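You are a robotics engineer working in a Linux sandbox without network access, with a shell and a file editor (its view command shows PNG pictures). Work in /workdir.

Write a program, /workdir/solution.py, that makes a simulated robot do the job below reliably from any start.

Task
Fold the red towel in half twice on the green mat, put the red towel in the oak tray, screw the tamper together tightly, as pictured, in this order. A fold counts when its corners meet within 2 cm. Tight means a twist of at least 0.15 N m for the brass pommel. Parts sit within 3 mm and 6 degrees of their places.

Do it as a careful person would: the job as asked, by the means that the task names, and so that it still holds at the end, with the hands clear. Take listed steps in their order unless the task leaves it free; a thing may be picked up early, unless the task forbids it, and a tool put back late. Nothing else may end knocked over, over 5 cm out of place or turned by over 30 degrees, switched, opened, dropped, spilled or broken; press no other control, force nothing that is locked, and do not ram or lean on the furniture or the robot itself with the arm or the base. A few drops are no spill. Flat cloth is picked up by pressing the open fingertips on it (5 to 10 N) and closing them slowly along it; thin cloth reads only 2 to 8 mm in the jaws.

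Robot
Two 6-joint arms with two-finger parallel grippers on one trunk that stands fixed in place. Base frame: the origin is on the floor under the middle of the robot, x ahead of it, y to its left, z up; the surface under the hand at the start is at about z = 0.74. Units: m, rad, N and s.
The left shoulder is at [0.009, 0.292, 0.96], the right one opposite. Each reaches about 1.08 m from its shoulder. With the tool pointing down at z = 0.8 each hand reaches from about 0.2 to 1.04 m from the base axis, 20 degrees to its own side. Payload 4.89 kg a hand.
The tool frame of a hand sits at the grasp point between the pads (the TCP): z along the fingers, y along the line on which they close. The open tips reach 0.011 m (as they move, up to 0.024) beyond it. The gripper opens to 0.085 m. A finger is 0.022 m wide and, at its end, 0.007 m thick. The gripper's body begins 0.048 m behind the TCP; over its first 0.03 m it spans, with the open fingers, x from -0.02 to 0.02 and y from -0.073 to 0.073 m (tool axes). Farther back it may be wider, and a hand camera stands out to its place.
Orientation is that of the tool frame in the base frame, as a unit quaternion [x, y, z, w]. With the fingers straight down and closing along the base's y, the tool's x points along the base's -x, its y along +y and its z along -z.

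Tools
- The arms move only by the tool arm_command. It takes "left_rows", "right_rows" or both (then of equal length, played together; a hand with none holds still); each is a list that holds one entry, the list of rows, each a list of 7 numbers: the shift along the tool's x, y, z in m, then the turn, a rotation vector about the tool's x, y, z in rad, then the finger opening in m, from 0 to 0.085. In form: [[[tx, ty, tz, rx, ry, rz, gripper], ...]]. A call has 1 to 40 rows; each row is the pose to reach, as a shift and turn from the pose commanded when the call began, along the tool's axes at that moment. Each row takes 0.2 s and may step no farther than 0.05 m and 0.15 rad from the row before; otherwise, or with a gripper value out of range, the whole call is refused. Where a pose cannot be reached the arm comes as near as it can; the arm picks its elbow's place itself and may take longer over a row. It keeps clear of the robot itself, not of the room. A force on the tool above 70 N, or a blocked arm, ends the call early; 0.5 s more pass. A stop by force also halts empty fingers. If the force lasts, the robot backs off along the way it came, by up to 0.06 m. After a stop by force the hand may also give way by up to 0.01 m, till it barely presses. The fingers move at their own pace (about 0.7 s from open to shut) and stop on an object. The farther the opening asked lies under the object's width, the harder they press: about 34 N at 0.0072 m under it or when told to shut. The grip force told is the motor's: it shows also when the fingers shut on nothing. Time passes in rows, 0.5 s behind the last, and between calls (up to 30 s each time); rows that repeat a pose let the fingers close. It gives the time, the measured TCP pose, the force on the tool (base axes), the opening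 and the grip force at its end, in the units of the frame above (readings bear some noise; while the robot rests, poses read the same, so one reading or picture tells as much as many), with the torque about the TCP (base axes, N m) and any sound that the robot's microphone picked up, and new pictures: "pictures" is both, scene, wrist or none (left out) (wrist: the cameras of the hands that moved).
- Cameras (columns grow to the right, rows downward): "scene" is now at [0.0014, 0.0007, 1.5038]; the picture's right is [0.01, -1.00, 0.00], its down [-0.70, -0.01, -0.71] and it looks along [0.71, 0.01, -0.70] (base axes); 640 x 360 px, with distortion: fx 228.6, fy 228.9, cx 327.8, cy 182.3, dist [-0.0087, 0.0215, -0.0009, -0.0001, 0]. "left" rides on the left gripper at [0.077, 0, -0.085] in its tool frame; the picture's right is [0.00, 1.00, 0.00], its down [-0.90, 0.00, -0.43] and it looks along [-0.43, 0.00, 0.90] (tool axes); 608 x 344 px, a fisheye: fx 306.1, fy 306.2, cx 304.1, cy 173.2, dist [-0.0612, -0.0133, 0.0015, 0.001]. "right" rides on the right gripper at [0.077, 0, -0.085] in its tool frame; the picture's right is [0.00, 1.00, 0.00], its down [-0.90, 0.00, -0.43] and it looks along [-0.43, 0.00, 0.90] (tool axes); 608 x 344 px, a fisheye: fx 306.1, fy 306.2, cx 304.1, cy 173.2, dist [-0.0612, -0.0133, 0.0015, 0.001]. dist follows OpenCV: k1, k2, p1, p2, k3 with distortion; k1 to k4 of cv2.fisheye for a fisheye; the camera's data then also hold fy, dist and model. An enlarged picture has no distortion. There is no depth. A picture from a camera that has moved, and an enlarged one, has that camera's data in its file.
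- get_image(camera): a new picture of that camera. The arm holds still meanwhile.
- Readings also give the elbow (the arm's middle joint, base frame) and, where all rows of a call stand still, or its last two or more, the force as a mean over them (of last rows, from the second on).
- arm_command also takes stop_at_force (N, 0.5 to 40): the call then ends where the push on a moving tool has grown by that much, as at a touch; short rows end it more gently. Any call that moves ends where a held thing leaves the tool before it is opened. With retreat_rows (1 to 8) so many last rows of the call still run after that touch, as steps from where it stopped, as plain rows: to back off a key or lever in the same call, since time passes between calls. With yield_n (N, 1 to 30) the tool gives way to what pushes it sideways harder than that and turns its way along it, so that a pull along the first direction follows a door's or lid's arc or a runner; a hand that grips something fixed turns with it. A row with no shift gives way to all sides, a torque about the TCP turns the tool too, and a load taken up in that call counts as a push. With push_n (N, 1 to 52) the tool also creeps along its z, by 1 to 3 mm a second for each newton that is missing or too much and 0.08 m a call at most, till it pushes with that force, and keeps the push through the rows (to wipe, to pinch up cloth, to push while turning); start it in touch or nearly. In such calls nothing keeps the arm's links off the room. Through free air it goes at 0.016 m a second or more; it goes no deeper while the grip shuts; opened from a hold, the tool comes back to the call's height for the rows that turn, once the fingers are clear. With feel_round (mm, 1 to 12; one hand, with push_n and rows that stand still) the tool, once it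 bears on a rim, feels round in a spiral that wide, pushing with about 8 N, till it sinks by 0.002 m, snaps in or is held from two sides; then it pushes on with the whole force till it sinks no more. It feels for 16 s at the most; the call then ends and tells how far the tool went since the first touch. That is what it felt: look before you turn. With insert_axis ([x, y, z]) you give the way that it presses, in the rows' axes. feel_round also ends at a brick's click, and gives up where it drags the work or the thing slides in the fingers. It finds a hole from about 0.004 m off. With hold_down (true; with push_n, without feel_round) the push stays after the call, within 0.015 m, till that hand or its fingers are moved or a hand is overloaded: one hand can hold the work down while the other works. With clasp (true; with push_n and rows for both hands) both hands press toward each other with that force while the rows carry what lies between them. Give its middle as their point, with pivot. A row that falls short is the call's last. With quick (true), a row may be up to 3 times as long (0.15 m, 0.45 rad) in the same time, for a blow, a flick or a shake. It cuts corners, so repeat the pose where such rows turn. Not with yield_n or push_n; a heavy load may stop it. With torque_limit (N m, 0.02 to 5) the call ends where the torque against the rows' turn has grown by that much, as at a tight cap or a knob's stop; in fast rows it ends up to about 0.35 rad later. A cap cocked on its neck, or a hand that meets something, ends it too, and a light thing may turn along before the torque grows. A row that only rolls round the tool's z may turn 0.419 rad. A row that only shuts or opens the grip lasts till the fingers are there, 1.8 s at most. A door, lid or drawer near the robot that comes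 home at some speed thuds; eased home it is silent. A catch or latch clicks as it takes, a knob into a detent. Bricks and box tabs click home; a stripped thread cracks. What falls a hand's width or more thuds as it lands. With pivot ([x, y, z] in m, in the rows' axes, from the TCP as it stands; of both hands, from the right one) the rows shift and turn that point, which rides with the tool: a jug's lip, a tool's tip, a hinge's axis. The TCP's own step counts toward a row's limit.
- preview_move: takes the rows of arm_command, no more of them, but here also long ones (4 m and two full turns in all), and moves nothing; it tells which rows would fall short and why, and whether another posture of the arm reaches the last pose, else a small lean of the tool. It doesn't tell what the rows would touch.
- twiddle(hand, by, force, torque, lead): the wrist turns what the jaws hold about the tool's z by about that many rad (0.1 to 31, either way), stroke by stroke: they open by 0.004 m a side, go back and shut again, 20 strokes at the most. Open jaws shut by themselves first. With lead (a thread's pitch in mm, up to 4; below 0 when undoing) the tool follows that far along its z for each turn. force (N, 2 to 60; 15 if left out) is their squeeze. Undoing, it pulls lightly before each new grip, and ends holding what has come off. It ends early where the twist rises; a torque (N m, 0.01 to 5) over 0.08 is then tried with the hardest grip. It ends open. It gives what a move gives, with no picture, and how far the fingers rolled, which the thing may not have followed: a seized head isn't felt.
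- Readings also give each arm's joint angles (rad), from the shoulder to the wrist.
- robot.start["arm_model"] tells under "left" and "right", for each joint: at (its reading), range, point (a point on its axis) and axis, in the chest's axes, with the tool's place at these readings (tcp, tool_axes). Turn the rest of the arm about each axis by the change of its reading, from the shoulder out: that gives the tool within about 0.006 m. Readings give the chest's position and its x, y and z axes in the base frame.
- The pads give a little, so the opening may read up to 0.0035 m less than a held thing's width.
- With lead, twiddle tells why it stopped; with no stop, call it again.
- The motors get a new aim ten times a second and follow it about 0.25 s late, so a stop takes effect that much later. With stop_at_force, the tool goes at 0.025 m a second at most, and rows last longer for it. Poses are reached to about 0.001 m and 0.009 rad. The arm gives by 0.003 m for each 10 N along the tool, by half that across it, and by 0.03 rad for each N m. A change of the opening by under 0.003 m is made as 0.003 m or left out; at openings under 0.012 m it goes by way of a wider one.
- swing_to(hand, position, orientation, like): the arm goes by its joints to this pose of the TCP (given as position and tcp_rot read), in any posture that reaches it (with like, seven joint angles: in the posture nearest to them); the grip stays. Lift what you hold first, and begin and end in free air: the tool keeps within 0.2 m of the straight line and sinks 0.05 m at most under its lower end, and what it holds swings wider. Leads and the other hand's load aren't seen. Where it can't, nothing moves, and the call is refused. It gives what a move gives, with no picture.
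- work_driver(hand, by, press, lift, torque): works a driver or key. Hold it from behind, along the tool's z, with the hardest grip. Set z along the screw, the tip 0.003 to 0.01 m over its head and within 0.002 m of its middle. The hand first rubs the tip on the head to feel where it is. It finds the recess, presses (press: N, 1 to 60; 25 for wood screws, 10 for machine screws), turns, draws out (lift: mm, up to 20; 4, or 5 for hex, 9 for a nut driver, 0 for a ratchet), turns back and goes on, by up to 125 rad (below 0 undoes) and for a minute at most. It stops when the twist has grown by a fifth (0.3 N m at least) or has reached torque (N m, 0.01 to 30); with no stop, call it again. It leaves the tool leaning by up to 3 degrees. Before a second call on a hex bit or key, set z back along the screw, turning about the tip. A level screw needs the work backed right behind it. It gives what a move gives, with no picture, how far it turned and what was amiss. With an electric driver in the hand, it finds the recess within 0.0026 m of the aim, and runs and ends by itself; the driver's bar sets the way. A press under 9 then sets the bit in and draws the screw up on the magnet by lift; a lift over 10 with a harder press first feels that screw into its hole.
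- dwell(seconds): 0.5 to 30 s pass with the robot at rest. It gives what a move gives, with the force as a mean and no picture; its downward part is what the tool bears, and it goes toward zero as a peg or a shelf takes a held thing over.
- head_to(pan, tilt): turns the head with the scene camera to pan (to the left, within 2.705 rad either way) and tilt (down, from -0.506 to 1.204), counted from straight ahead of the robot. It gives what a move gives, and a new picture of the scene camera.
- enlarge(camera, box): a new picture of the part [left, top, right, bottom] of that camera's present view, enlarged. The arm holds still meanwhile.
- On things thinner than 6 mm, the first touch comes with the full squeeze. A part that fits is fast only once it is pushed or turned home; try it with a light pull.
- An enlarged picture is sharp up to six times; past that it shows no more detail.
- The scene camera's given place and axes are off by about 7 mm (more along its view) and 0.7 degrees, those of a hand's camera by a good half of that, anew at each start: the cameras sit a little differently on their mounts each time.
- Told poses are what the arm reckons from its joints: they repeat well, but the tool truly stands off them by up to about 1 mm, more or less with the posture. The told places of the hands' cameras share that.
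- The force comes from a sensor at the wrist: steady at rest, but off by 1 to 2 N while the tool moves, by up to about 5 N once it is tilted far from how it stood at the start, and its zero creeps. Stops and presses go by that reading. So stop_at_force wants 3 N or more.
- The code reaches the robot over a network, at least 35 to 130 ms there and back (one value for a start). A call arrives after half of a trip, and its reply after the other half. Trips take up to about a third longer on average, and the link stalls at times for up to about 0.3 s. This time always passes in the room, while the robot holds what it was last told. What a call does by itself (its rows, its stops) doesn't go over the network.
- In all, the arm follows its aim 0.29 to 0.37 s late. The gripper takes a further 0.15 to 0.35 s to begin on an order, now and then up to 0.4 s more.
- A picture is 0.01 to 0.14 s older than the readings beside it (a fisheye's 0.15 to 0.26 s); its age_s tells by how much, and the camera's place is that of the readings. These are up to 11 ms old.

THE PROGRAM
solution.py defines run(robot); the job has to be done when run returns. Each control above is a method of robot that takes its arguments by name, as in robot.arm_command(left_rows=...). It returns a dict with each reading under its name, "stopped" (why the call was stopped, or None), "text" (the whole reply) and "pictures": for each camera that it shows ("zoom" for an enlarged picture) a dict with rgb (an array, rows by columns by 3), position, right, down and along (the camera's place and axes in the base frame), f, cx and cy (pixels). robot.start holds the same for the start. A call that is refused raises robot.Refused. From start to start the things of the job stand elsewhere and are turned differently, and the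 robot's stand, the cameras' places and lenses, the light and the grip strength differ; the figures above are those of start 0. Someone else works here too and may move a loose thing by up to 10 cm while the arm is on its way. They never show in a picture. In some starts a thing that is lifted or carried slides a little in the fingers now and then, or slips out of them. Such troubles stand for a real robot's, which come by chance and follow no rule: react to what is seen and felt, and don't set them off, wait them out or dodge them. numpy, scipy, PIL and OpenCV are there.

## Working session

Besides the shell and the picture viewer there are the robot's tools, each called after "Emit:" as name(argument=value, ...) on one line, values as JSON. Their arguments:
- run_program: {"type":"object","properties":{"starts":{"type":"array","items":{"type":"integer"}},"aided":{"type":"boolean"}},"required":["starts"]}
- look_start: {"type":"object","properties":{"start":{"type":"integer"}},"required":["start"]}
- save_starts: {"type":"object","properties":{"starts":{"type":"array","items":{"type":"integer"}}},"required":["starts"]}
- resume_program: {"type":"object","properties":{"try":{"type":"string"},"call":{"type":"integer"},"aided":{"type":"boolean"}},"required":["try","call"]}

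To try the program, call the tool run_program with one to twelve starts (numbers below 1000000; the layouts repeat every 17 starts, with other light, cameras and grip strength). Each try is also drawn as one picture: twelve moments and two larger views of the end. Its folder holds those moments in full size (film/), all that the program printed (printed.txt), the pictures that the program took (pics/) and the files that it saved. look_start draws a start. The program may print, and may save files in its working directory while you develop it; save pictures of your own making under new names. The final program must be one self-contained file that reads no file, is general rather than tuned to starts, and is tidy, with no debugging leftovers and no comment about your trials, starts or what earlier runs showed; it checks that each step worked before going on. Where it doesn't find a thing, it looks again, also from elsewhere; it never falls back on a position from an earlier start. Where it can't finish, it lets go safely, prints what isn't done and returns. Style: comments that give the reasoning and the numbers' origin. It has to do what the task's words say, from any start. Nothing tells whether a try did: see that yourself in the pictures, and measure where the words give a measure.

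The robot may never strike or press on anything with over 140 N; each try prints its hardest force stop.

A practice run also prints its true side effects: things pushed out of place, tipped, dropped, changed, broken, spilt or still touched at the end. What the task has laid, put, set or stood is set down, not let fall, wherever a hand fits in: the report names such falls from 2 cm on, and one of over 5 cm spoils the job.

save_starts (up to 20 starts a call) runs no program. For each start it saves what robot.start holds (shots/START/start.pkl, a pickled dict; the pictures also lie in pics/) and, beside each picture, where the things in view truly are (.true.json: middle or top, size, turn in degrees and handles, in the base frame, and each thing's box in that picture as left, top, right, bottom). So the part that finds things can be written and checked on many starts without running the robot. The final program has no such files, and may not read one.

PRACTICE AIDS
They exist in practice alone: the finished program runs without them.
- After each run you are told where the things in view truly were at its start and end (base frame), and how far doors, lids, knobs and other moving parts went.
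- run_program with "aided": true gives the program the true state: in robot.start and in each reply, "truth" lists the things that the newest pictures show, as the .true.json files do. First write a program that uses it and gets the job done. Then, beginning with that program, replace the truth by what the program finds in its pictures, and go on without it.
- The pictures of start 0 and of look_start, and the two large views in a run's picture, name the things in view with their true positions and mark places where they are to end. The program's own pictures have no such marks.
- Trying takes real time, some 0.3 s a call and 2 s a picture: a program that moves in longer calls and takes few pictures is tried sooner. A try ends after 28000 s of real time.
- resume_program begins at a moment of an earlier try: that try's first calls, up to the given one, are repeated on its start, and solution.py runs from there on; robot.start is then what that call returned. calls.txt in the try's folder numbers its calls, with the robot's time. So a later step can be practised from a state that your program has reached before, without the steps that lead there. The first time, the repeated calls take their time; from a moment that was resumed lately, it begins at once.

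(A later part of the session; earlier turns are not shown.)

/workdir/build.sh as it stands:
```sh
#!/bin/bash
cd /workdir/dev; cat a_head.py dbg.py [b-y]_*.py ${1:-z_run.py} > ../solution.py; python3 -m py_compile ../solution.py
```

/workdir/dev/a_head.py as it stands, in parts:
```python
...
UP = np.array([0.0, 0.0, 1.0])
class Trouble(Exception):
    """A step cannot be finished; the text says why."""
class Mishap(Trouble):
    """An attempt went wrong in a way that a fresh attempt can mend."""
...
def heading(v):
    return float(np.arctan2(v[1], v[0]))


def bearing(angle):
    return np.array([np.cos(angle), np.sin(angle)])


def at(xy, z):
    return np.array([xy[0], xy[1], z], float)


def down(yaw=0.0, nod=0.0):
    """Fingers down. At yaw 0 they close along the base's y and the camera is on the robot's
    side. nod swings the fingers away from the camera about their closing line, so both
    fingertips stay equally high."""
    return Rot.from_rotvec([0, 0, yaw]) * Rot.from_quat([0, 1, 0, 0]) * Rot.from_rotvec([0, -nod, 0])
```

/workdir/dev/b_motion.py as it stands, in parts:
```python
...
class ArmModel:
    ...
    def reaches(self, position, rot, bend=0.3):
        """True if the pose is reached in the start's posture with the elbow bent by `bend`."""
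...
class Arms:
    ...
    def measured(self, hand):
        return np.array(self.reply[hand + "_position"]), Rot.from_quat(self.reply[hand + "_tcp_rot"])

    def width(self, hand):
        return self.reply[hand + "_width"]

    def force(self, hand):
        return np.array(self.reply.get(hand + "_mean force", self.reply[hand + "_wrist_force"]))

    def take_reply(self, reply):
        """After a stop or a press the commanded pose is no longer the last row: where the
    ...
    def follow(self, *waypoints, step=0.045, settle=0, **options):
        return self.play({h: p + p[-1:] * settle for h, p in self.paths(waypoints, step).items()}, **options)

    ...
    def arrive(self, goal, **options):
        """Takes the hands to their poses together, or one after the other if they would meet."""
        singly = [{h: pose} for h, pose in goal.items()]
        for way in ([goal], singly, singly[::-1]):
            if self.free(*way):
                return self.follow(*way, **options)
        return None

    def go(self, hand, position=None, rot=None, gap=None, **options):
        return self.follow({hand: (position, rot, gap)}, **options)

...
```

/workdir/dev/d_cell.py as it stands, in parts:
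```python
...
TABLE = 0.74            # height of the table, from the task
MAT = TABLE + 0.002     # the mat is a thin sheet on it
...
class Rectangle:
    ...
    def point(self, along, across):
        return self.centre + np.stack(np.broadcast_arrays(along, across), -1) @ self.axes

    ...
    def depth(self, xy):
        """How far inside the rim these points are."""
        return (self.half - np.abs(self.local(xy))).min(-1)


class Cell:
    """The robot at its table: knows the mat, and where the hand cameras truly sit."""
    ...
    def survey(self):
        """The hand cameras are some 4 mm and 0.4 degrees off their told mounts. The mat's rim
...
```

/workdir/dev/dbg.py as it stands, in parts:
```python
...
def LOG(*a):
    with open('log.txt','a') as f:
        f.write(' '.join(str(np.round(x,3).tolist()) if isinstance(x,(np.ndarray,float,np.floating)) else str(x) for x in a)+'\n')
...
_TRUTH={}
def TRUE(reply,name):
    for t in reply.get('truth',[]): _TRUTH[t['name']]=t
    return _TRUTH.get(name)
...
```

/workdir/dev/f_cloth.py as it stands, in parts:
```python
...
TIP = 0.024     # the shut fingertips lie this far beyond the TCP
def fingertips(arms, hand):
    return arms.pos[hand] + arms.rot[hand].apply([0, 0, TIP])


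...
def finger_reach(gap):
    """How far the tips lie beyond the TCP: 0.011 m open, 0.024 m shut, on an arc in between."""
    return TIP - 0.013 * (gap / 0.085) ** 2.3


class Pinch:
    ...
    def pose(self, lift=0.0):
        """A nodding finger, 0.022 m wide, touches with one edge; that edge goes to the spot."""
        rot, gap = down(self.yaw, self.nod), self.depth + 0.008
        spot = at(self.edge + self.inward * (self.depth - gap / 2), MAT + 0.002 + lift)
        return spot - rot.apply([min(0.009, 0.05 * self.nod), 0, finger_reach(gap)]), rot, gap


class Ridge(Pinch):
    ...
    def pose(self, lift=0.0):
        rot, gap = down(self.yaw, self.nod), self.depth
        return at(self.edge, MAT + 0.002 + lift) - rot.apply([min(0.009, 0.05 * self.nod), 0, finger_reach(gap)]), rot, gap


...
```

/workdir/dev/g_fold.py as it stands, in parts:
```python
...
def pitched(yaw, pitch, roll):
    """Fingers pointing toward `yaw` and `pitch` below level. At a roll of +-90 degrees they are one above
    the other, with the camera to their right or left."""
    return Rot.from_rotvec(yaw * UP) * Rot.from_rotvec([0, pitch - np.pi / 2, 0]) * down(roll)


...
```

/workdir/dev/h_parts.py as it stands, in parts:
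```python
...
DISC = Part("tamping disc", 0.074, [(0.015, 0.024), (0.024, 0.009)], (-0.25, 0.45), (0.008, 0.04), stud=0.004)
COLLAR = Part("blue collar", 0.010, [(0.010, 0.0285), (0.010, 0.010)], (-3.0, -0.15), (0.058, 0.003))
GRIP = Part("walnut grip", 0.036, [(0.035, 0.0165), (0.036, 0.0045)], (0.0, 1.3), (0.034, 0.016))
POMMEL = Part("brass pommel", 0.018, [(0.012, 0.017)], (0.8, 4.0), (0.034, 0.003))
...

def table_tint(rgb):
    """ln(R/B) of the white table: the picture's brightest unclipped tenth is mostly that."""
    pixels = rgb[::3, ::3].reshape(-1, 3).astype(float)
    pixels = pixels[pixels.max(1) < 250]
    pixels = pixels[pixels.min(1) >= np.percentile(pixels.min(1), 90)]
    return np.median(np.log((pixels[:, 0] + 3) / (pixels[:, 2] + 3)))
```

```bash
cd /workdir; cat > dev/i_tamper.py <<'EOF'


# ---------------------------------------------------------------------------- assembling the tamper

LEAD = 0.00125      # an M8 thread
TIGHT = 0.25        # N m: the 0.15 asked for, with room for the torque reading's noise of 0.03


def grip_pose(part, foot, yaw=0.0, nod=0.0, lift=0.0, gap=None):
    """The pose that holds the part with its foot at this point. A nodding finger reaches lowest
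    with one edge, so it is that side of its tip that goes to the part's axis."""
    rot, side = down(yaw, nod), min(0.007, 0.03 * nod)
    height = part.low + lift + (0.011 - side) * np.sin(nod)
    return foot + height * UP - rot.apply([side, 0, finger_reach(part.width)]), rot, gap


def opening(part):
    return min(max(part.width + 0.018, 0.036), 0.085)


def grips(arms, part, hand="right"):
    """The pads give, so the jaws read up to 3.5 mm less than the part."""
    return -0.004 < arms.width(hand) - part.width < 0.002


def shut_on(arms, part, hand="right", **options):
    arms.go(hand, gap=0, settle=4, **options)
    return grips(arms, part, hand)


def withdraw(arms, part, height=0.07, **options):
    arms.go("right", gap=opening(part), settle=2)
    return arms.go("right", arms.pos["right"] + height * UP, gap=0.085 if part.width > 0.03 else None, **options)


def lower(arms, pose, force=4):
    """Goes gently toward the pose until something is touched; tells how far short of it that was."""
    arms.go("right", *pose, step=0.004, stop_at_force=force)
    return arms.measured("right")[0][2] - pose[0][2]


def stance(cell, part, foot, clutter=None):
    """The yaw and nod for a grip: fingers clear of the neighbours, as upright as the reach allows."""
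    model = cell.arms.model["right"]
    ahead = heading(foot[:2] - model.points[0][:2])
    choices = [(abs(turn) + 4 * nod + (30 * clutter(ahead + turn) if clutter else 0), ahead + turn, nod)
               for turn in np.arange(-1.6, 1.61, 0.2) for nod in np.arange(0, 0.9, 0.05)]
    for _, yaw, nod in sorted(choices):
        if all(model.reaches(*grip_pose(part, foot, yaw, nod, lift)[:2]) for lift in (0, 0.1)):
            return yaw, nod
    raise Trouble(f"the {part.name} is out of reach")


def pick(cell, part, foot):
    """Looks again from right above the part, since it may have been moved, then grips it."""
    arms = cell.arms
    yaw, nod = stance(cell, part, foot)
    for _ in range(4):
        reply = arms.go("right", *grip_pose(part, foot, yaw, nod, 0.1, 0.085), settle=2, pictures="wrist")
        view = cell.view("right", reply["pictures"]["right"])
        before, foot = foot, locate(cell, [view], part, foot, 0.13)
        if foot is None:
            raise Mishap(f"the {part.name} is no longer where it was")
        if np.linalg.norm(foot - before) < 0.015:
            break
        yaw, nod = stance(cell, part, foot)
    yaw, nod = stance(cell, part, foot, clutter_round(cell, view, part, foot))
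    arms.go("right", *grip_pose(part, foot, yaw, nod, part.height - part.low + 0.015, opening(part)), settle=1)
    if lower(arms, grip_pose(part, foot, yaw, nod)) > 0.003 or not shut_on(arms, part):
        withdraw(arms, part, 0.1)
        raise Mishap(f"the {part.name} was not gripped")
    ST(arms, 'picked', part)
    return foot, yaw, nod


def set_down(cell, part, spot, nod=0.0):
    """Carries the part to a spot on the mat, high enough to clear the other loose parts."""
    arms = cell.arms
    above = grip_pose(part, spot, 0, nod, 0.05)
    arms.follow({"right": (at(arms.pos["right"], max(above[0][2], arms.pos["right"][2])), None, None)}, {"right": above}, step=0.03)
    ST(arms, 'carried', part)
    if grips(arms, part) or arms.width("right") > 0.004:
        lower(arms, grip_pose(part, spot, 0, nod, -0.008))
    withdraw(arms, part)


def centre(cell, part, foot):
    """Two grips at right angles push a round part to a place known to a few tenths of a millimetre.
    Keeps the second grip, and returns the part's foot and where the TCP stands from its axis."""
    arms, normals, places = cell.arms, [], []
    arms.go("right", *grip_pose(part, foot, np.pi / 2, 0, part.height - part.low + 0.015, opening(part)))
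    if lower(arms, grip_pose(part, foot, np.pi / 2)) > 0.003:
        withdraw(arms, part)
        raise Mishap(f"the fingers met something beside the {part.name}")
    for yaw in (np.pi / 2, 0):
        arms.go("right", gap=opening(part), settle=2)
        arms.go("right", *grip_pose(part, foot, yaw), settle=2)
        if not shut_on(arms, part):
            withdraw(arms, part)
            raise Mishap(f"the {part.name} was not gripped")
        position, rot = arms.measured("right")
        normals.append(rot.apply([0, 1, 0])[:2])
        places.append(normals[-1] @ position[:2])
    axis = np.linalg.solve(normals, places)
    ST(arms, 'centred', part)
    return at(axis, foot[2]), at(position[:2] - axis, 0)


def put_on(cell, part, offset, stud, seat):
    """Lowers the held part over the stud until its foot stands `seat` above the disc's foot."""
    arms = cell.arms
    clear = DISC.height + 0.022
    arms.follow({"right": (at(arms.pos["right"], grip_pose(part, stud, lift=clear)[0][2]), None, None)},
                {"right": grip_pose(part, stud + offset, lift=clear)}, step=0.03, settle=2, pictures="wrist")
    ST(arms, 'over', part, DISC)
    if not grips(arms, part):
        raise Mishap(f"the {part.name} slipped in the fingers")
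    arms.go("right", *grip_pose(part, stud + offset, lift=DISC.height + 0.005), step=0.01, settle=2)
    miss = at((stud + offset - arms.measured("right")[0])[:2], 0)
    short = lower(arms, grip_pose(part, stud + offset + miss, lift=seat - 0.006)) - 0.006
    ST(arms, f'in {short*1000:.1f} miss {np.round(miss*1000,1)}', part, DISC)
    return abs(short) < 0.003


def roll(arms, angle, gap, advance=0.0, **options):
    """Turns the right hand about its own axis, clockwise from above for a positive angle."""
    position, rot = arms.pos["right"], arms.rot["right"]
    shares = np.linspace(0, 1, int(abs(angle) / 0.35) + 2)[1:]
    rows = [[0, 0, k * advance, 0, 0, k * angle, gap] for k in np.r_[shares, 1]]
    arms.pos["right"], arms.gap["right"] = position - advance * UP, gap
    arms.rot["right"] = rot * Rot.from_rotvec([0, 0, angle])
    return arms.take_reply(arms.robot.arm_command(right_rows=[rows], **options))


def run_down(cell, foot):
    """The pommel needs 3.2 turns to reach the grip. A push of 5 N keeps the disc from turning along
    until then; what is turned beyond that only takes the whole tamper round."""
    arms, stroke = cell.arms, 4.4
    arms.go("right", gap=0.046, settle=2)
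    roll(arms, -stroke / 2, 0.046)
    for done in np.arange(5) * stroke * LEAD / (2 * np.pi):
        arms.go("right", grip_pose(POMMEL, foot - done * UP, lift=0.001)[0], settle=1)
        if not shut_on(arms, POMMEL):
            raise Mishap("the pommel is not on the stud")
        reply = roll(arms, stroke, 0, push_n=5, torque_limit=0.12, pictures='wrist')
        ST(arms, 'rolled', POMMEL, DISC)
        foot = at(arms.pos["right"], foot[2])
        arms.go("right", gap=0.046, settle=2)
        if reply["stopped"]:
            break
        if done < 3.5 * stroke * LEAD / (2 * np.pi):
            roll(arms, -stroke, 0.046)
    return foot[:2]


def tighten(cell, axis):
    """The left hand holds the collar from the side. Once the pommel clamps the stack, that holds the disc."""
    arms = cell.arms
    yaw = heading(axis - arms.model["left"].points[0][:2])
    rot = pitched(yaw, 0.8, 0)       # the flattest pitch that keeps the camera off the mat

    def beside(back, lift, gap):
        edge = at(axis + (0.01 - back) * bearing(yaw), MAT + 0.008 + lift)
        return {"left": (edge - rot.apply([0.011, 0, finger_reach(COLLAR.width)]), rot, gap)}

    arms.go("right", grip_pose(POMMEL, at(axis, MAT + 0.062))[0], down(yaw + np.pi), 0.046)
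    arms.follow(beside(0.12, 0.12, 0.085), beside(0.06, 0.02, 0.085))
    arms.follow(beside(0, 0, 0.085), step=0.01, settle=2)
    tight = False
    if shut_on(arms, COLLAR, "left"):
        for _ in range(2):
            reply = arms.take_reply(cell.robot.twiddle(hand="right", by=8, force=25, torque=TIGHT, lead=LEAD * 1000))
            LOG(reply['text'].split('\n')[-1])
            tight = "rose to the torque" in reply["text"]
            if tight:
                break
    arms.follow({"left": (None, None, 0.085), "right": (None, None, 0.06)}, settle=3)
    arms.follow(beside(0.06, 0.02, 0.085), beside(0.14, 0.14, 0.085), step=0.02)
    arms.go("right", arms.pos["right"] + 0.05 * UP, pictures='wrist')
    ST(arms, 'tightened', POMMEL, DISC, COLLAR)
    return tight


def top_height(cell, axis):
    """Feels for the top of the tamper with the shut fingertips."""
    arms = cell.arms
    arms.go("right", at(axis, MAT + 0.095 + TIP), down(), 0, settle=3)
    height = 0.07 + lower(arms, (at(axis, MAT + 0.07 + TIP), down(), 0), 3)
    arms.go("right", at(axis, MAT + 0.18), gap=0.085, settle=2, pictures='wrist')
    return height
EOF
cat > dev/exp9.txt <<'EOF'
TN={DISC:'tamping disc',COLLAR:'blue levelling collar',GRIP:'walnut tamper grip',POMMEL:'brass pommel'}
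def ST(arms,tag,*parts):
    if not arms.reply.get('pictures'): arms.go('right',pictures='wrist')
    r=arms.reply; TRUE(r,'x'); P=np.array(r['right_position']); seen={t['name'] for t in r.get('truth',[])}
    LOG(f"[{r['clock']:.0f}s/{_time.time()-_T0:.0f}]",tag,np.round(P*1000).astype(int).tolist(),'w',round(arms.width('right')*1000,1),'Fz',round(arms.force('right')[2],1),'Tz',r['right_torque'][2],
        *[x for p in parts for t in [_TRUTH.get(TN[p])] if t for x in (p.name[-6:]+('' if TN[p] in seen else '(old)'),np.round((np.array(t['centre'])-P)*1000).astype(int).tolist(),int(t['yaw']),'tilt',t['tilt'])],'STOP '+str(r['stopped'])[:120] if r['stopped'] and 'as much as was asked' not in r['stopped'] else '')
def dump(cell):
    arms=cell.arms; t=TRUE(arms.reply,'red towel'); p=np.array(t['centre']); tr=cell.mat.point(0,0.335)
    arms.arrive({'left':arms.pose('left',at(p,0.9),np.pi/2*-1,0.085),'right':arms.pose('right',at(cell.mat.point(-0.1,-0.3),1.0),0,0.085)},pictures='wrist')
    p=np.array(TRUE(arms.reply,'red towel')['centre'])
    arms.go('left',*arms.pose('left',at(p,0.9),-np.pi/2,0.085)); arms.go('left',*arms.pose('left',at(p,0.77),-np.pi/2,0.085)); arms.go('left',gap=0,settle=4)
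    arms.follow({'left':arms.pose('left',at(p,1.0),-np.pi/2,0)},{'left':arms.pose('left',at(tr,1.0),0,0)},{'left':arms.pose('left',at(tr,0.82),0,0)})
    arms.go('left',gap=0.06,settle=3); arms.go('left',*arms.pose('left',at(tr-[0.05,0],1.0),0,0.085),settle=1,pictures='wrist')
    LOG('towel',TRUE(arms.reply,'red towel')['centre'])
_K=[0]
def RECORD(cell,views,tag):
    TRUE(cell.arms.reply,'x'); _K[0]+=1
    with open(f'v{_K[0]:03d}_{tag}.txt','w') as f: f.write(repr(dict(mat=[cell.mat.centre.tolist(),cell.mat.half.tolist(),float(cell.mat.yaw)],truth={p.name:_TRUTH.get(n) for p,n in TN.items()},leaflet=_TRUTH.get('leaflet'),
        views=[dict(position=v.origin.tolist(),right=v.axes[0].tolist(),down=v.axes[1].tolist(),along=v.axes[2].tolist(),f=float(v.focal[0]),fy=float(v.focal[1]),cx=float(v.centre[0]),cy=float(v.centre[1]),dist=v.dist.tolist(),model='fisheye') for v in views])))
    for i,v in enumerate(views): cv2.imwrite(f'v{_K[0]:03d}_{tag}_{i}.png',v.rgb[...,::-1])
def locate(cell,views,part,near,radius):
    RECORD(cell,views,part.name[-4:].strip()+('_over' if radius>0.2 else '_near'))
    xy=np.array(_TRUTH[TN[part]]['centre'][:2]); return at(xy,MAT if cell.mat.depth(xy)>0 else TABLE)
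def clutter_round(*a): return None
def overview(cell):
    arms=cell.arms; views=[]
    for a,c,h in ((-0.12,-0.27,0.22),(0.07,-0.24,0.22)):
        r=arms.go('right',*arms.pose('right',at(cell.mat.point(a,c),TABLE+h),0,0.085),settle=2,pictures='wrist'); TRUE(r,'x')
        views.append(cell.view('right',r['pictures']['right']))
    return views
def look_at(cell,part,spot):
    r=cell.arms.go('right',*grip_pose(part,spot,0,0,0.1,0.085),settle=2,pictures='wrist')
    return locate(cell,[cell.view('right',r['pictures']['right'])],part,spot,0.13)
def run(robot):
    cell=Cell(robot); arms=cell.arms; TRUE(robot.start,'x'); cell.survey(); dump(cell)
    site=at(cell.mat.point(-0.05,-0.02),MAT); stage=at(cell.mat.point(-0.05,-0.155),MAT)
    views=overview(cell); LOG('leaflet',_TRUTH.get('leaflet'))
    feet={p:locate(cell,views,p,None,1) if p is DISC else at(_TRUTH[TN[p]]['centre'],TABLE) for p in TN}
    try:
        for part,seat in ((DISC,0),(COLLAR,0.016),(GRIP,0.026),(POMMEL,0.066)):
            foot,yaw,nod=pick(cell,part,feet[part]); LOG('  ',part.name,'moved',np.linalg.norm(foot-feet[part]),'yaw',yaw,'nod',nod)
            set_down(cell,part,site if part is DISC else stage,nod)
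            foot,off=centre(cell,part,look_at(cell,part,site if part is DISC else stage))
            if part is DISC: stud=foot
            elif not put_on(cell,part,off,stud,seat): LOG('NOT SEATED'); return
            if part is not POMMEL:
                withdraw(arms,part,0.08); look_at(cell,DISC if part is DISC else COLLAR,stud+(0 if part is DISC else 0.03*UP))
        axis=run_down(cell,stud+0.066*UP); tighten(cell,axis); LOG('top',top_height(cell,axis)*1000); ST(arms,'end',POMMEL,DISC)
    except Trouble as t: LOG('TROUBLE',t)
EOF
sed -i "s/^def table_tint/def table_tint/" dev/h_parts.py; cd dev; cat x_common.txt exp9.txt > zz.txt; cd ..; ./build.sh zz.txt
```

```text
(no output)
```

Emit:
run_program(starts=[102,104,106,107,108,109,111,112,113,114,117,118], aided=true)

```text
start 102: the program ran to its end; ended at 325 s after 151 calls; force stops 0; side effects: none; picture: runs/044_start102/film.png
truly, at the start (base frame, m): red towel middle [0.752, -0.069, 0.759], its own corners [[0.696, -0.089, 0.743], [0.788, -0.161, 0.748], [0.823, -0.126, 0.743], [0.709, 0.045, 0.743]], 23% lying open; towel tray top [0.775, 0.306, 0.746], turned -90.0 degrees; tamping disc middle [0.908, -0.333, 0.777], turned -94.0 degrees; blue levelling collar middle [0.813, -0.302, 0.745], turned 6.0 degrees; walnut tamper grip middle [0.654, -0.443, 0.758], turned -44.0 degrees; brass pommel middle [0.731, -0.312, 0.749], turned -172.0 degrees; new seal middle [0.725, -0.453, 0.745], turned -90.0 degrees; brass crown disc middle [0.705, -0.531, 0.745], turned -90.0 degrees; cracked seal middle [0.81, -0.453, 0.745], turned -90.0 degrees; knurled nut middle [0.705, -0.603, 0.748], turned -90.0 degrees; oak tray middle [0.775, 0.306, 0.754], turned -90.0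 degrees
truly, at the end (base frame, m): red towel middle [0.804, 0.284, 0.775], its own corners [[0.811, 0.292, 0.747], [0.866, 0.255, 0.747], [0.835, 0.333, 0.747], [0.741, 0.307, 0.75]], 19% lying open; green mat top [0.795, -0.045, 0.742], turned -90.0 degrees; towel tray top [0.775, 0.306, 0.746], turned -90.0 degrees; tamping disc middle [0.745, -0.062, 0.779], turned 177.0 degrees; blue levelling collar middle [0.745, -0.062, 0.762], turned -85.0 degrees; walnut tamper grip middle [0.745, -0.062, 0.785], turned -121.0 degrees; brass pommel middle [0.745, -0.062, 0.812], turned 87.0 degrees; oak tray middle [0.775, 0.306, 0.754], turned -90.0 degrees; leaflet middle [1.15, -0.101, 0.873], turned -101.0 degrees; new seal middle [0.725, -0.453, 0.745], turned -90.0 degrees; cracked seal middle [0.81, -0.453, 0.745], turned -90.0 degrees

start 104: the program ran to its end; ended at 47 s after 19 calls; force stops 0; side effects: none; picture: runs/044_start104/film.png
truly, at the start (base frame, m): red towel middle [0.862, 0.061, 0.762], its own corners [[0.81, 0.041, 0.744], [0.916, -0.017, 0.745], [0.929, 0.005, 0.747], [0.796, 0.152, 0.743]], 20% lying open; green mat top [0.845, 0.005, 0.742], turned -90.0 degrees; towel tray top [0.814, 0.347, 0.746], turned -93.0 degrees; tamping disc middle [0.955, -0.303, 0.777], turned 157.0 degrees; blue levelling collar middle [0.877, -0.252, 0.745], turned -93.0 degrees; walnut tamper grip middle [0.72, -0.26, 0.758], turned -9.0 degrees; brass pommel middle [0.784, -0.312, 0.749], turned 55.0 degrees; new seal middle [0.775, -0.403, 0.745], turned -90.0 degrees; brass crown disc middle [0.755, -0.481, 0.745], turned -90.0 degrees; knurled nut middle [0.755, -0.553, 0.748], turned -90.0 degrees; cracked seal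 middle [0.86, -0.403, 0.745], turned -90.0 degrees; oak tray middle [0.814, 0.347, 0.754], turned -93.0 degrees
truly, at the end (base frame, m): red towel middle [0.847, 0.336, 0.772], its own corners [[0.873, 0.285, 0.747], [0.91, 0.38, 0.748], [0.867, 0.402, 0.747], [0.79, 0.323, 0.747]], 17% lying open; green mat top [0.845, 0.005, 0.742], turned -90.0 degrees; towel tray top [0.814, 0.347, 0.746], turned -93.0 degrees; tamping disc middle [0.912, -0.337, 0.777], turned 158.0 degrees; blue levelling collar middle [0.877, -0.252, 0.745], turned -93.0 degrees; walnut tamper grip middle [0.72, -0.26, 0.758], turned -9.0 degrees; brass pommel middle [0.784, -0.312, 0.749], turned 55.0 degrees; cracked seal middle [0.86, -0.403, 0.745], turned -90.0 degrees; oak tray middle [0.814, 0.347, 0.754], turned -93.0 degrees; new seal middle [0.775, -0.403, 0.745], turned -90.0 degrees; brass crown disc middle [0.755, -0.481, 0.745], turned -90.0 degrees; leaflet middle [1.109, -0.57, 0.873], turned -90.0 degrees; leaflet middle [1.21, -0.085, 0.873], turned -88.0 degrees; knurled nut middle [0.755, -0.553, 0.748], turned -90.0 degrees; yellow tray middle [0.82, -0.66, 0.751], turned -90.0 degrees

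start 106: the program ran to its end; ended at 180 s after 86 calls; force stops 0; side effects: tp grip is still touched; picture: runs/044_start106/film.png
truly, at the start (base frame, m): red towel middle [0.814, 0.034, 0.758], its own corners [[0.756, 0.031, 0.743], [0.75, -0.1, 0.745], [0.862, -0.028, 0.743], [0.876, 0.157, 0.743]], 29% lying open; green mat top [0.795, -0.045, 0.742], turned -90.0 degrees; towel tray top [0.862, 0.291, 0.746], turned -89.0 degrees; tamping disc middle [0.944, -0.343, 0.777], turned -36.0 degrees; blue levelling collar middle [0.841, -0.289, 0.745], turned -2.0 degrees; walnut tamper grip middle [0.728, -0.295, 0.758], turned -98.0 degrees; brass pommel middle [0.728, -0.355, 0.749], turned 122.0 degrees; new seal middle [0.725, -0.453, 0.745], turned -90.0 degrees; brass crown disc middle [0.705, -0.531, 0.745], turned -90.0 degrees; knurled nut middle [0.705, -0.603, 0.748], turned -90.0 degrees; cracked seal middle [0.81, -0.453, 0.745], turned -90.0 degrees
truly, at the end (base frame, m): red towel middle [0.809, 0.295, 0.778], its own corners [[0.824, 0.286, 0.747], [0.889, 0.271, 0.75], [0.842, 0.341, 0.766], [0.771, 0.298, 0.757]], 16% lying open; green mat top [0.795, -0.045, 0.742], turned -90.0 degrees; towel tray top [0.862, 0.291, 0.746], turned -89.0 degrees; tamping disc middle [0.745, -0.065, 0.779], turned -41.0 degrees; blue levelling collar middle [0.745, -0.065, 0.762], turned 0.0 degrees; walnut tamper grip middle [0.745, -0.065, 0.785], turned -108.0 degrees; brass pommel middle [0.728, -0.355, 0.749], turned 122.0 degrees; oak tray middle [0.862, 0.291, 0.754], turned -89.0 degrees; cracked seal middle [0.81, -0.453, 0.745], turned -90.0 degrees; leaflet middle [1.164, -0.165, 0.873], turned -89.0 degrees

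start 107: the program ran to its end; ended at 125 s after 59 calls; force stops 0; side effects: tp collar is still touched; picture: runs/044_start107/film.png
truly, at the start (base frame, m): red towel middle [0.772, -0.002, 0.76], its own corners [[0.697, -0.026, 0.743], [0.777, -0.102, 0.748], [0.811, -0.078, 0.743], [0.759, 0.121, 0.744]], 25% lying open; green mat top [0.745, 0.005, 0.742], turned -90.0 degrees; towel tray top [0.755, 0.342, 0.746], turned -92.0 degrees; tamping disc middle [0.908, -0.184, 0.778], turned -156.0 degrees; blue levelling collar middle [0.783, -0.266, 0.745], turned -76.0 degrees; walnut tamper grip middle [0.86, -0.334, 0.758], turned 15.0 degrees; brass pommel middle [0.614, -0.304, 0.749], turned 46.0 degrees; new seal middle [0.675, -0.403, 0.745], turned -90.0 degrees; brass crown disc middle [0.655, -0.481, 0.745], turned -90.0 degrees; cracked seal middle [0.76, -0.403, 0.745], turned -90.0 degrees; knurled nut middle [0.655, -0.553, 0.748], turned -90.0 degrees; oak tray middle [0.755, 0.342, 0.754], turned -92.0 degrees
truly, at the end (base frame, m): red towel middle [0.752, 0.349, 0.768], its own corners [[0.815, 0.31, 0.754], [0.823, 0.387, 0.747], [0.805, 0.415, 0.749], [0.692, 0.322, 0.747]], 19% lying open; green mat top [0.745, 0.005, 0.742], turned -90.0 degrees; tamping disc middle [0.693, -0.015, 0.779], turned -171.0 degrees; blue levelling collar middle [0.694, -0.016, 0.77], turned -72.0 degrees; walnut tamper grip middle [0.86, -0.334, 0.758], turned 15.0 degrees; brass pommel middle [0.614, -0.304, 0.749], turned 46.0 degrees; oak tray middle [0.755, 0.342, 0.754], turned -92.0 degrees; cracked seal middle [0.76, -0.403, 0.745], turned -90.0 degrees; leaflet middle [1.106, -0.061, 0.873], turned -86.0 degrees

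start 108: the program ran to its end; ended at 180 s after 86 calls; force stops 0; side effects: tp grip is still touched; picture: runs/044_start108/film.png
truly, at the start (base frame, m): red towel middle [0.882, 0.06, 0.76], its own corners [[0.809, 0.048, 0.745], [0.879, -0.044, 0.746], [0.907, -0.039, 0.745], [0.905, 0.193, 0.743]], 25% lying open; green mat top [0.845, 0.005, 0.742], turned -90.0 degrees; towel tray top [0.863, 0.351, 0.746], turned -93.0 degrees; tamping disc middle [1.043, -0.284, 0.777], turned -63.0 degrees; blue levelling collar middle [0.881, -0.296, 0.745], turned -7.0 degrees; walnut tamper grip middle [0.73, -0.26, 0.758], turned 67.0 degrees; brass pommel middle [0.763, -0.333, 0.749], turned 57.0 degrees; new seal middle [0.775, -0.403, 0.745], turned -90.0 degrees; brass crown disc middle [0.755, -0.481, 0.745], turned -90.0 degrees; knurled nut middle [0.755, -0.553, 0.748], turned -90.0 degrees
truly, at the end (base frame, m): red towel middle [0.853, 0.34, 0.77], its own corners [[0.917, 0.302, 0.752], [0.935, 0.383, 0.752], [0.897, 0.406, 0.753], [0.799, 0.328, 0.747]], 19% lying open; green mat top [0.845, 0.005, 0.742], turned -90.0 degrees; towel tray top [0.863, 0.351, 0.746], turned -93.0 degrees; tamping disc middle [0.793, -0.014, 0.779], turned -72.0 degrees; blue levelling collar middle [0.793, -0.014, 0.762], turned 0.0 degrees; walnut tamper grip middle [0.794, -0.013, 0.832], turned 54.0 degrees; brass pommel middle [0.763, -0.333, 0.749], turned 57.0 degrees; oak tray middle [0.863, 0.351, 0.754], turned -93.0 degrees; leaflet middle [1.14, 0.083, 0.873], turned -89.0 degrees; new seal middle [0.775, -0.403, 0.745], turned -90.0 degrees; cracked seal middle [0.86, -0.403, 0.745], turned -90.0 degrees

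start 109: the program ran to its end; ended at 122 s after 56 calls; force stops 0; side effects: none; picture: runs/044_start109/film.png
truly, at the start (base frame, m): red towel middle [0.746, 0.007, 0.762], its own corners [[0.693, -0.021, 0.743], [0.791, -0.085, 0.749], [0.799, -0.05, 0.743], [0.687, 0.12, 0.744]], 22% lying open; green mat top [0.745, 0.005, 0.742], turned -90.0 degrees; towel tray top [0.707, 0.329, 0.746], turned -93.0 degrees; tamping disc middle [0.657, -0.235, 0.777], turned -125.0 degrees; blue levelling collar middle [0.998, -0.165, 0.745], turned 75.0 degrees; walnut tamper grip middle [0.841, -0.295, 0.758], turned 47.0 degrees; brass pommel middle [0.597, -0.343, 0.749], turned -39.0 degrees; new seal middle [0.675, -0.403, 0.745], turned -90.0 degrees; brass crown disc middle [0.655, -0.481, 0.745], turned -90.0 degrees; cracked seal middle [0.76, -0.403, 0.745], turned -90.0 degrees; knurled nut middle [0.655, -0.553, 0.748], turned -90.0 degrees; oak tray middle [0.707, 0.329, 0.754], turned -93.0 degrees; yellow tray middle [0.72, -0.66, 0.751], turned -90.0 degrees
truly, at the end (base frame, m): red towel middle [0.743, 0.34, 0.769], its own corners [[0.784, 0.303, 0.747], [0.806, 0.392, 0.751], [0.779, 0.399, 0.747], [0.676, 0.309, 0.749]], 17% lying open; green mat top [0.745, 0.005, 0.742], turned -90.0 degrees; tamping disc middle [0.684, -0.077, 0.779], turned -140.0 degrees; blue levelling collar middle [0.695, -0.151, 0.747], turned 61.0 degrees; walnut tamper grip middle [0.841, -0.295, 0.758], turned 47.0 degrees; brass pommel middle [0.597, -0.343, 0.749], turned -39.0 degrees; oak tray middle [0.707, 0.329, 0.754], turned -93.0 degrees; new seal middle [0.675, -0.403, 0.745], turned -90.0 degrees; cracked seal middle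 [0.76, -0.403, 0.745], turned -90.0 degrees; brass crown disc middle [0.655, -0.481, 0.745], turned -90.0 degrees; knurled nut middle [0.655, -0.553, 0.748], turned -90.0 degrees; leaflet middle [1.059, 0.101, 0.873], turned -89.0 degrees

start 111: the program ran to its end; ended at 385 s after 152 calls; force stops 0; side effects: none; picture: runs/044_start111/film.png
truly, at the start (base frame, m): red towel middle [0.766, 0.001, 0.758], its own corners [[0.706, 0.003, 0.743], [0.702, -0.126, 0.745], [0.819, -0.067, 0.743], [0.793, 0.129, 0.743]], 28% lying open; green mat top [0.745, 0.005, 0.742], turned -90.0 degrees; towel tray top [0.799, 0.342, 0.746], turned -86.0 degrees; tamping disc middle [0.94, -0.198, 0.777], turned -71.0 degrees; blue levelling collar middle [0.773, -0.303, 0.745], turned 172.0 degrees; walnut tamper grip middle [0.651, -0.27, 0.758], turned 45.0 degrees; brass pommel middle [1.046, -0.179, 0.749], turned 30.0 degrees; new seal middle [0.675, -0.403, 0.745], turned -90.0 degrees; brass crown disc middle [0.655, -0.481, 0.745], turned -90.0 degrees; cracked seal middle [0.76, -0.403, 0.745], turned -90.0 degrees; knurled nut middle [0.655, -0.553, 0.748], turned -90.0 degrees; yellow tray middle [0.72, -0.66, 0.751], turned -90.0 degrees; oak tray middle [0.799, 0.342, 0.754], turned -86.0 degrees; leaflet middle [1.009, -0.57, 0.873], turned -90.0 degrees
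truly, at the end (base frame, m): red towel middle [0.753, 0.342, 0.773], its own corners [[0.797, 0.336, 0.747], [0.817, 0.311, 0.748], [0.781, 0.396, 0.756], [0.722, 0.33, 0.752]], 19% lying open; green mat top [0.745, 0.005, 0.742], turned -90.0 degrees; towel tray top [0.799, 0.342, 0.746], turned -86.0 degrees; tamping disc middle [0.702, -0.022, 0.779], turned -175.0 degrees; blue levelling collar middle [0.701, -0.021, 0.762], turned 73.0 degrees; walnut tamper grip middle [0.701, -0.021, 0.785], turned -55.0 degrees; brass pommel middle [0.702, -0.022, 0.812], turned -74.0 degrees; leaflet middle [1.046, 0.118, 0.873], turned -93.0 degrees; oak tray middle [0.799, 0.342, 0.754], turned -86.0 degrees; new seal middle [0.675, -0.403, 0.745], turned -90.0 degrees; cracked seal middle [0.76, -0.403, 0.745], turned -90.0 degrees

start 112: the program ran to its end; ended at 47 s after 19 calls; force stops 0; side effects: none; picture: runs/044_start112/film.png
truly, at the start (base frame, m): red towel middle [0.903, 0.003, 0.763], its own corners [[0.847, -0.022, 0.743], [0.929, -0.102, 0.761], [0.949, -0.042, 0.749], [0.892, 0.107, 0.743]], 22% lying open; green mat top [0.845, 0.005, 0.742], turned -90.0 degrees; towel tray top [0.828, 0.324, 0.746], turned -89.0 degrees; tamping disc middle [0.976, -0.301, 0.777], turned 133.0 degrees; blue levelling collar middle [0.875, -0.304, 0.745], turned -64.0 degrees; walnut tamper grip middle [0.783, -0.327, 0.758], turned 38.0 degrees; brass pommel middle [0.75, -0.262, 0.749], turned -146.0 degrees; new seal middle [0.775, -0.403, 0.745], turned -90.0 degrees; brass crown disc middle [0.755, -0.481, 0.745], turned -90.0 degrees; oak tray middle [0.828, 0.324, 0.754], turned -89.0 degrees; cracked seal middle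 [0.86, -0.403, 0.745], turned -90.0 degrees; knurled nut middle [0.755, -0.553, 0.748], turned -90.0 degrees
truly, at the end (base frame, m): red towel middle [0.842, 0.354, 0.768], its own corners [[0.873, 0.321, 0.747], [0.916, 0.404, 0.753], [0.884, 0.405, 0.775], [0.759, 0.377, 0.747]], 21% lying open; green mat top [0.845, 0.005, 0.742], turned -90.0 degrees; towel tray top [0.828, 0.324, 0.746], turned -89.0 degrees; tamping disc middle [0.961, -0.397, 0.777], turned 138.0 degrees; blue levelling collar middle [0.875, -0.304, 0.745], turned -64.0 degrees; walnut tamper grip middle [0.783, -0.327, 0.758], turned 38.0 degrees; brass pommel middle [0.75, -0.262, 0.749], turned -146.0 degrees; cracked seal middle [0.86, -0.403, 0.745], turned -90.0 degrees; oak tray middle [0.828, 0.324, 0.754], turned -89.0 degrees; new seal middle [0.775, -0.403, 0.745], turned -90.0 degrees; leaflet middle [1.178, -0.121, 0.873], turned -100.0 degrees; leaflet middle [1.109, -0.57, 0.873], turned -90.0 degrees; brass crown disc middle [0.755, -0.481, 0.745], turned -90.0 degrees; yellow tray middle [0.82, -0.66, 0.751], turned -90.0 degrees

start 113: the program ran to its end; ended at 329 s after 151 calls; force stops 0; side effects: none; picture: runs/044_start113/film.png
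truly, at the start (base frame, m): red towel middle [0.776, -0.03, 0.76], its own corners [[0.72, -0.046, 0.743], [0.806, -0.128, 0.749], [0.827, -0.101, 0.743], [0.73, 0.079, 0.743]], 22% lying open; green mat top [0.795, -0.045, 0.742], turned -90.0 degrees; towel tray top [0.856, 0.287, 0.746], turned -92.0 degrees; tamping disc middle [0.894, -0.356, 0.777], turned -170.0 degrees; blue levelling collar middle [0.952, -0.129, 0.747], turned 16.0 degrees; walnut tamper grip middle [0.786, -0.31, 0.758], turned -46.0 degrees; brass pommel middle [0.683, -0.333, 0.749], turned 114.0 degrees; new seal middle [0.725, -0.453, 0.745], turned -90.0 degrees; brass crown disc middle [0.705, -0.531, 0.745], turned -90.0 degrees
truly, at the end (base frame, m): red towel middle [0.804, 0.291, 0.775], its own corners [[0.821, 0.25, 0.747], [0.867, 0.333, 0.749], [0.833, 0.36, 0.747], [0.787, 0.284, 0.747]], 16% lying open; green mat top [0.795, -0.045, 0.742], turned -90.0 degrees; towel tray top [0.856, 0.287, 0.746], turned -92.0 degrees; tamping disc middle [0.747, -0.065, 0.779], turned 137.0 degrees; blue levelling collar middle [0.747, -0.064, 0.762], turned -50.0 degrees; walnut tamper grip middle [0.747, -0.065, 0.785], turned -104.0 degrees; brass pommel middle [0.747, -0.065, 0.812], turned 52.0 degrees; oak tray middle [0.856, 0.287, 0.754], turned -92.0 degrees; leaflet middle [1.119, -0.146, 0.873], turned -94.0 degrees; new seal middle [0.725, -0.453, 0.745], turned -90.0 degrees; cracked seal middle [0.81, -0.453, 0.745], turned -90.0 degrees

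start 114: the program ran to its end; ended at 231 s after 111 calls; force stops 0; side effects: tp top is still touched; picture: runs/044_start114/film.png
truly, at the start (base frame, m): red towel middle [0.784, -0.039, 0.759], its own corners [[0.705, -0.056, 0.747], [0.779, -0.14, 0.748], [0.804, -0.127, 0.743], [0.795, 0.085, 0.743]], 22% lying open; green mat top [0.745, -0.045, 0.742], turned -90.0 degrees; towel tray top [0.725, 0.304, 0.746], turned -92.0 degrees; tamping disc middle [0.622, -0.355, 0.777], turned -159.0 degrees; blue levelling collar middle [1.004, -0.252, 0.745], turned -12.0 degrees; walnut tamper grip middle [0.878, -0.34, 0.758], turned -83.0 degrees; brass pommel middle [0.747, -0.323, 0.749], turned 40.0 degrees; oak tray middle [0.725, 0.304, 0.754], turned -92.0 degrees; new seal middle [0.675, -0.453, 0.745], turned -90.0 degrees; brass crown disc middle [0.655, -0.531, 0.745], turned -90.0 degrees; cracked seal middle [0.76, -0.453, 0.745], turned -90.0 degrees; knurled nut middle [0.655, -0.603, 0.748], turned -90.0 degrees; leaflet middle [1.055, 0.032, 0.873], turned -75.0 degrees
truly, at the end (base frame, m): red towel middle [0.75, 0.297, 0.773], its own corners [[0.783, 0.251, 0.751], [0.829, 0.316, 0.762], [0.818, 0.336, 0.78], [0.713, 0.298, 0.747]], 17% lying open; green mat top [0.745, -0.045, 0.742], turned -90.0 degrees; tamping disc middle [0.65, -0.239, 0.779], turned -163.0 degrees; blue levelling collar middle [0.65, -0.239, 0.762], turned -27.0 degrees; walnut tamper grip middle [0.65, -0.239, 0.785], turned -73.0 degrees; brass pommel middle [0.65, -0.239, 0.825], turned -168.0 degrees; new seal middle [0.675, -0.453, 0.745], turned -90.0 degrees; oak tray middle [0.725, 0.304, 0.754], turned -92.0 degrees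; cracked seal middle [0.76, -0.453, 0.745], turned -90.0 degrees; brass crown disc middle [0.655, -0.531, 0.745], turned -90.0 degrees; knurled nut middle [0.655, -0.603, 0.748], turned -90.0 degrees

start 117: the program ran to its end; ended at 149 s after 69 calls; force stops 0; side effects: none; picture: runs/044_start117/film.png
truly, at the start (base frame, m): red towel middle [0.798, 0.028, 0.76], its own corners [[0.74, -0.005, 0.743], [0.846, -0.066, 0.75], [0.858, -0.021, 0.743], [0.757, 0.139, 0.743]], 23% lying open; green mat top [0.745, 0.005, 0.742], turned -90.0 degrees; towel tray top [0.746, 0.333, 0.746], turned -89.0 degrees; tamping disc middle [0.711, -0.32, 0.777], turned 31.0 degrees; blue levelling collar middle [0.808, -0.279, 0.745], turned -69.0 degrees; walnut tamper grip middle [0.94, -0.072, 0.758], turned 13.0 degrees; brass pommel middle [0.896, -0.257, 0.749], turned -62.0 degrees; new seal middle [0.675, -0.403, 0.745], turned -90.0 degrees; brass crown disc middle [0.655, -0.481, 0.745], turned -90.0 degrees; cracked seal middle [0.76, -0.403, 0.745], turned -90.0 degrees; oak tray middle [0.746, 0.333, 0.754], turned -89.0 degrees; knurled nut middle [0.655, -0.553, 0.748], turned -90.0 degrees
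truly, at the end (base frame, m): red towel middle [0.759, 0.341, 0.772], its own corners [[0.783, 0.329, 0.747], [0.836, 0.377, 0.749], [0.794, 0.402, 0.766], [0.712, 0.342, 0.748]], 19% lying open; green mat top [0.745, 0.005, 0.742], turned -90.0 degrees; tamping disc middle [0.693, -0.013, 0.779], turned 22.0 degrees; blue levelling collar middle [0.693, -0.013, 0.762], turned -79.0 degrees; walnut tamper grip middle [0.963, -0.131, 0.758], turned 13.0 degrees; brass pommel middle [0.896, -0.257, 0.749], turned -62.0 degrees; leaflet middle [1.097, -0.062, 0.873], turned -93.0 degrees; oak tray middle [0.746, 0.333, 0.754], turned -89.0 degrees; cracked seal middle [0.76, -0.403, 0.745], turned -90.0 degrees

start 118: the program ran to its end; ended at 95 s after 41 calls; force stops 0; side effects: none; picture: runs/044_start118/film.png
truly, at the start (base frame, m): red towel middle [0.754, -0.129, 0.76], its own corners [[0.676, -0.143, 0.745], [0.76, -0.226, 0.747], [0.778, -0.225, 0.757], [0.77, -0.007, 0.743]], 22% lying open; green mat top [0.745, -0.095, 0.742], turned -90.0 degrees; towel tray top [0.764, 0.241, 0.746], turned -97.0 degrees; tamping disc middle [0.841, -0.33, 0.778], turned -97.0 degrees; blue levelling collar middle [0.943, -0.396, 0.745], turned -112.0 degrees; walnut tamper grip middle [0.656, -0.321, 0.759], turned -112.0 degrees; brass pommel middle [0.745, -0.381, 0.749], turned 24.0 degrees; new seal middle [0.675, -0.503, 0.745], turned -90.0 degrees; oak tray middle [0.764, 0.241, 0.754], turned -97.0 degrees; brass crown disc middle [0.655, -0.581, 0.745], turned -90.0 degrees; cracked seal middle [0.76, -0.503, 0.745], turned -90.0 degrees; knurled nut middle [0.655, -0.653, 0.748], turned -90.0 degrees
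truly, at the end (base frame, m): red towel middle [0.753, 0.246, 0.77], its own corners [[0.783, 0.224, 0.747], [0.839, 0.281, 0.754], [0.799, 0.298, 0.765], [0.712, 0.272, 0.747]], 18% lying open; green mat top [0.745, -0.095, 0.742], turned -90.0 degrees; tamping disc middle [0.695, -0.115, 0.779], turned -103.0 degrees; blue levelling collar middle [0.943, -0.396, 0.745], turned -112.0 degrees; walnut tamper grip middle [0.656, -0.321, 0.759], turned -112.0 degrees; brass pommel middle [0.745, -0.381, 0.749], turned 24.0 degrees; cracked seal middle [0.76, -0.503, 0.745], turned -90.0 degrees; oak tray middle [0.764, 0.241, 0.754], turned -97.0 degrees; leaflet middle [1.013, -0.672, 0.873], turned -91.0 degrees; new seal middle [0.675, -0.503, 0.745], turned -90.0 degrees; leaflet middle [1.1, -0.095, 0.873], turned -100.0 degrees; yellow tray middle [0.72, -0.76, 0.751], turned -90.0 degrees
```

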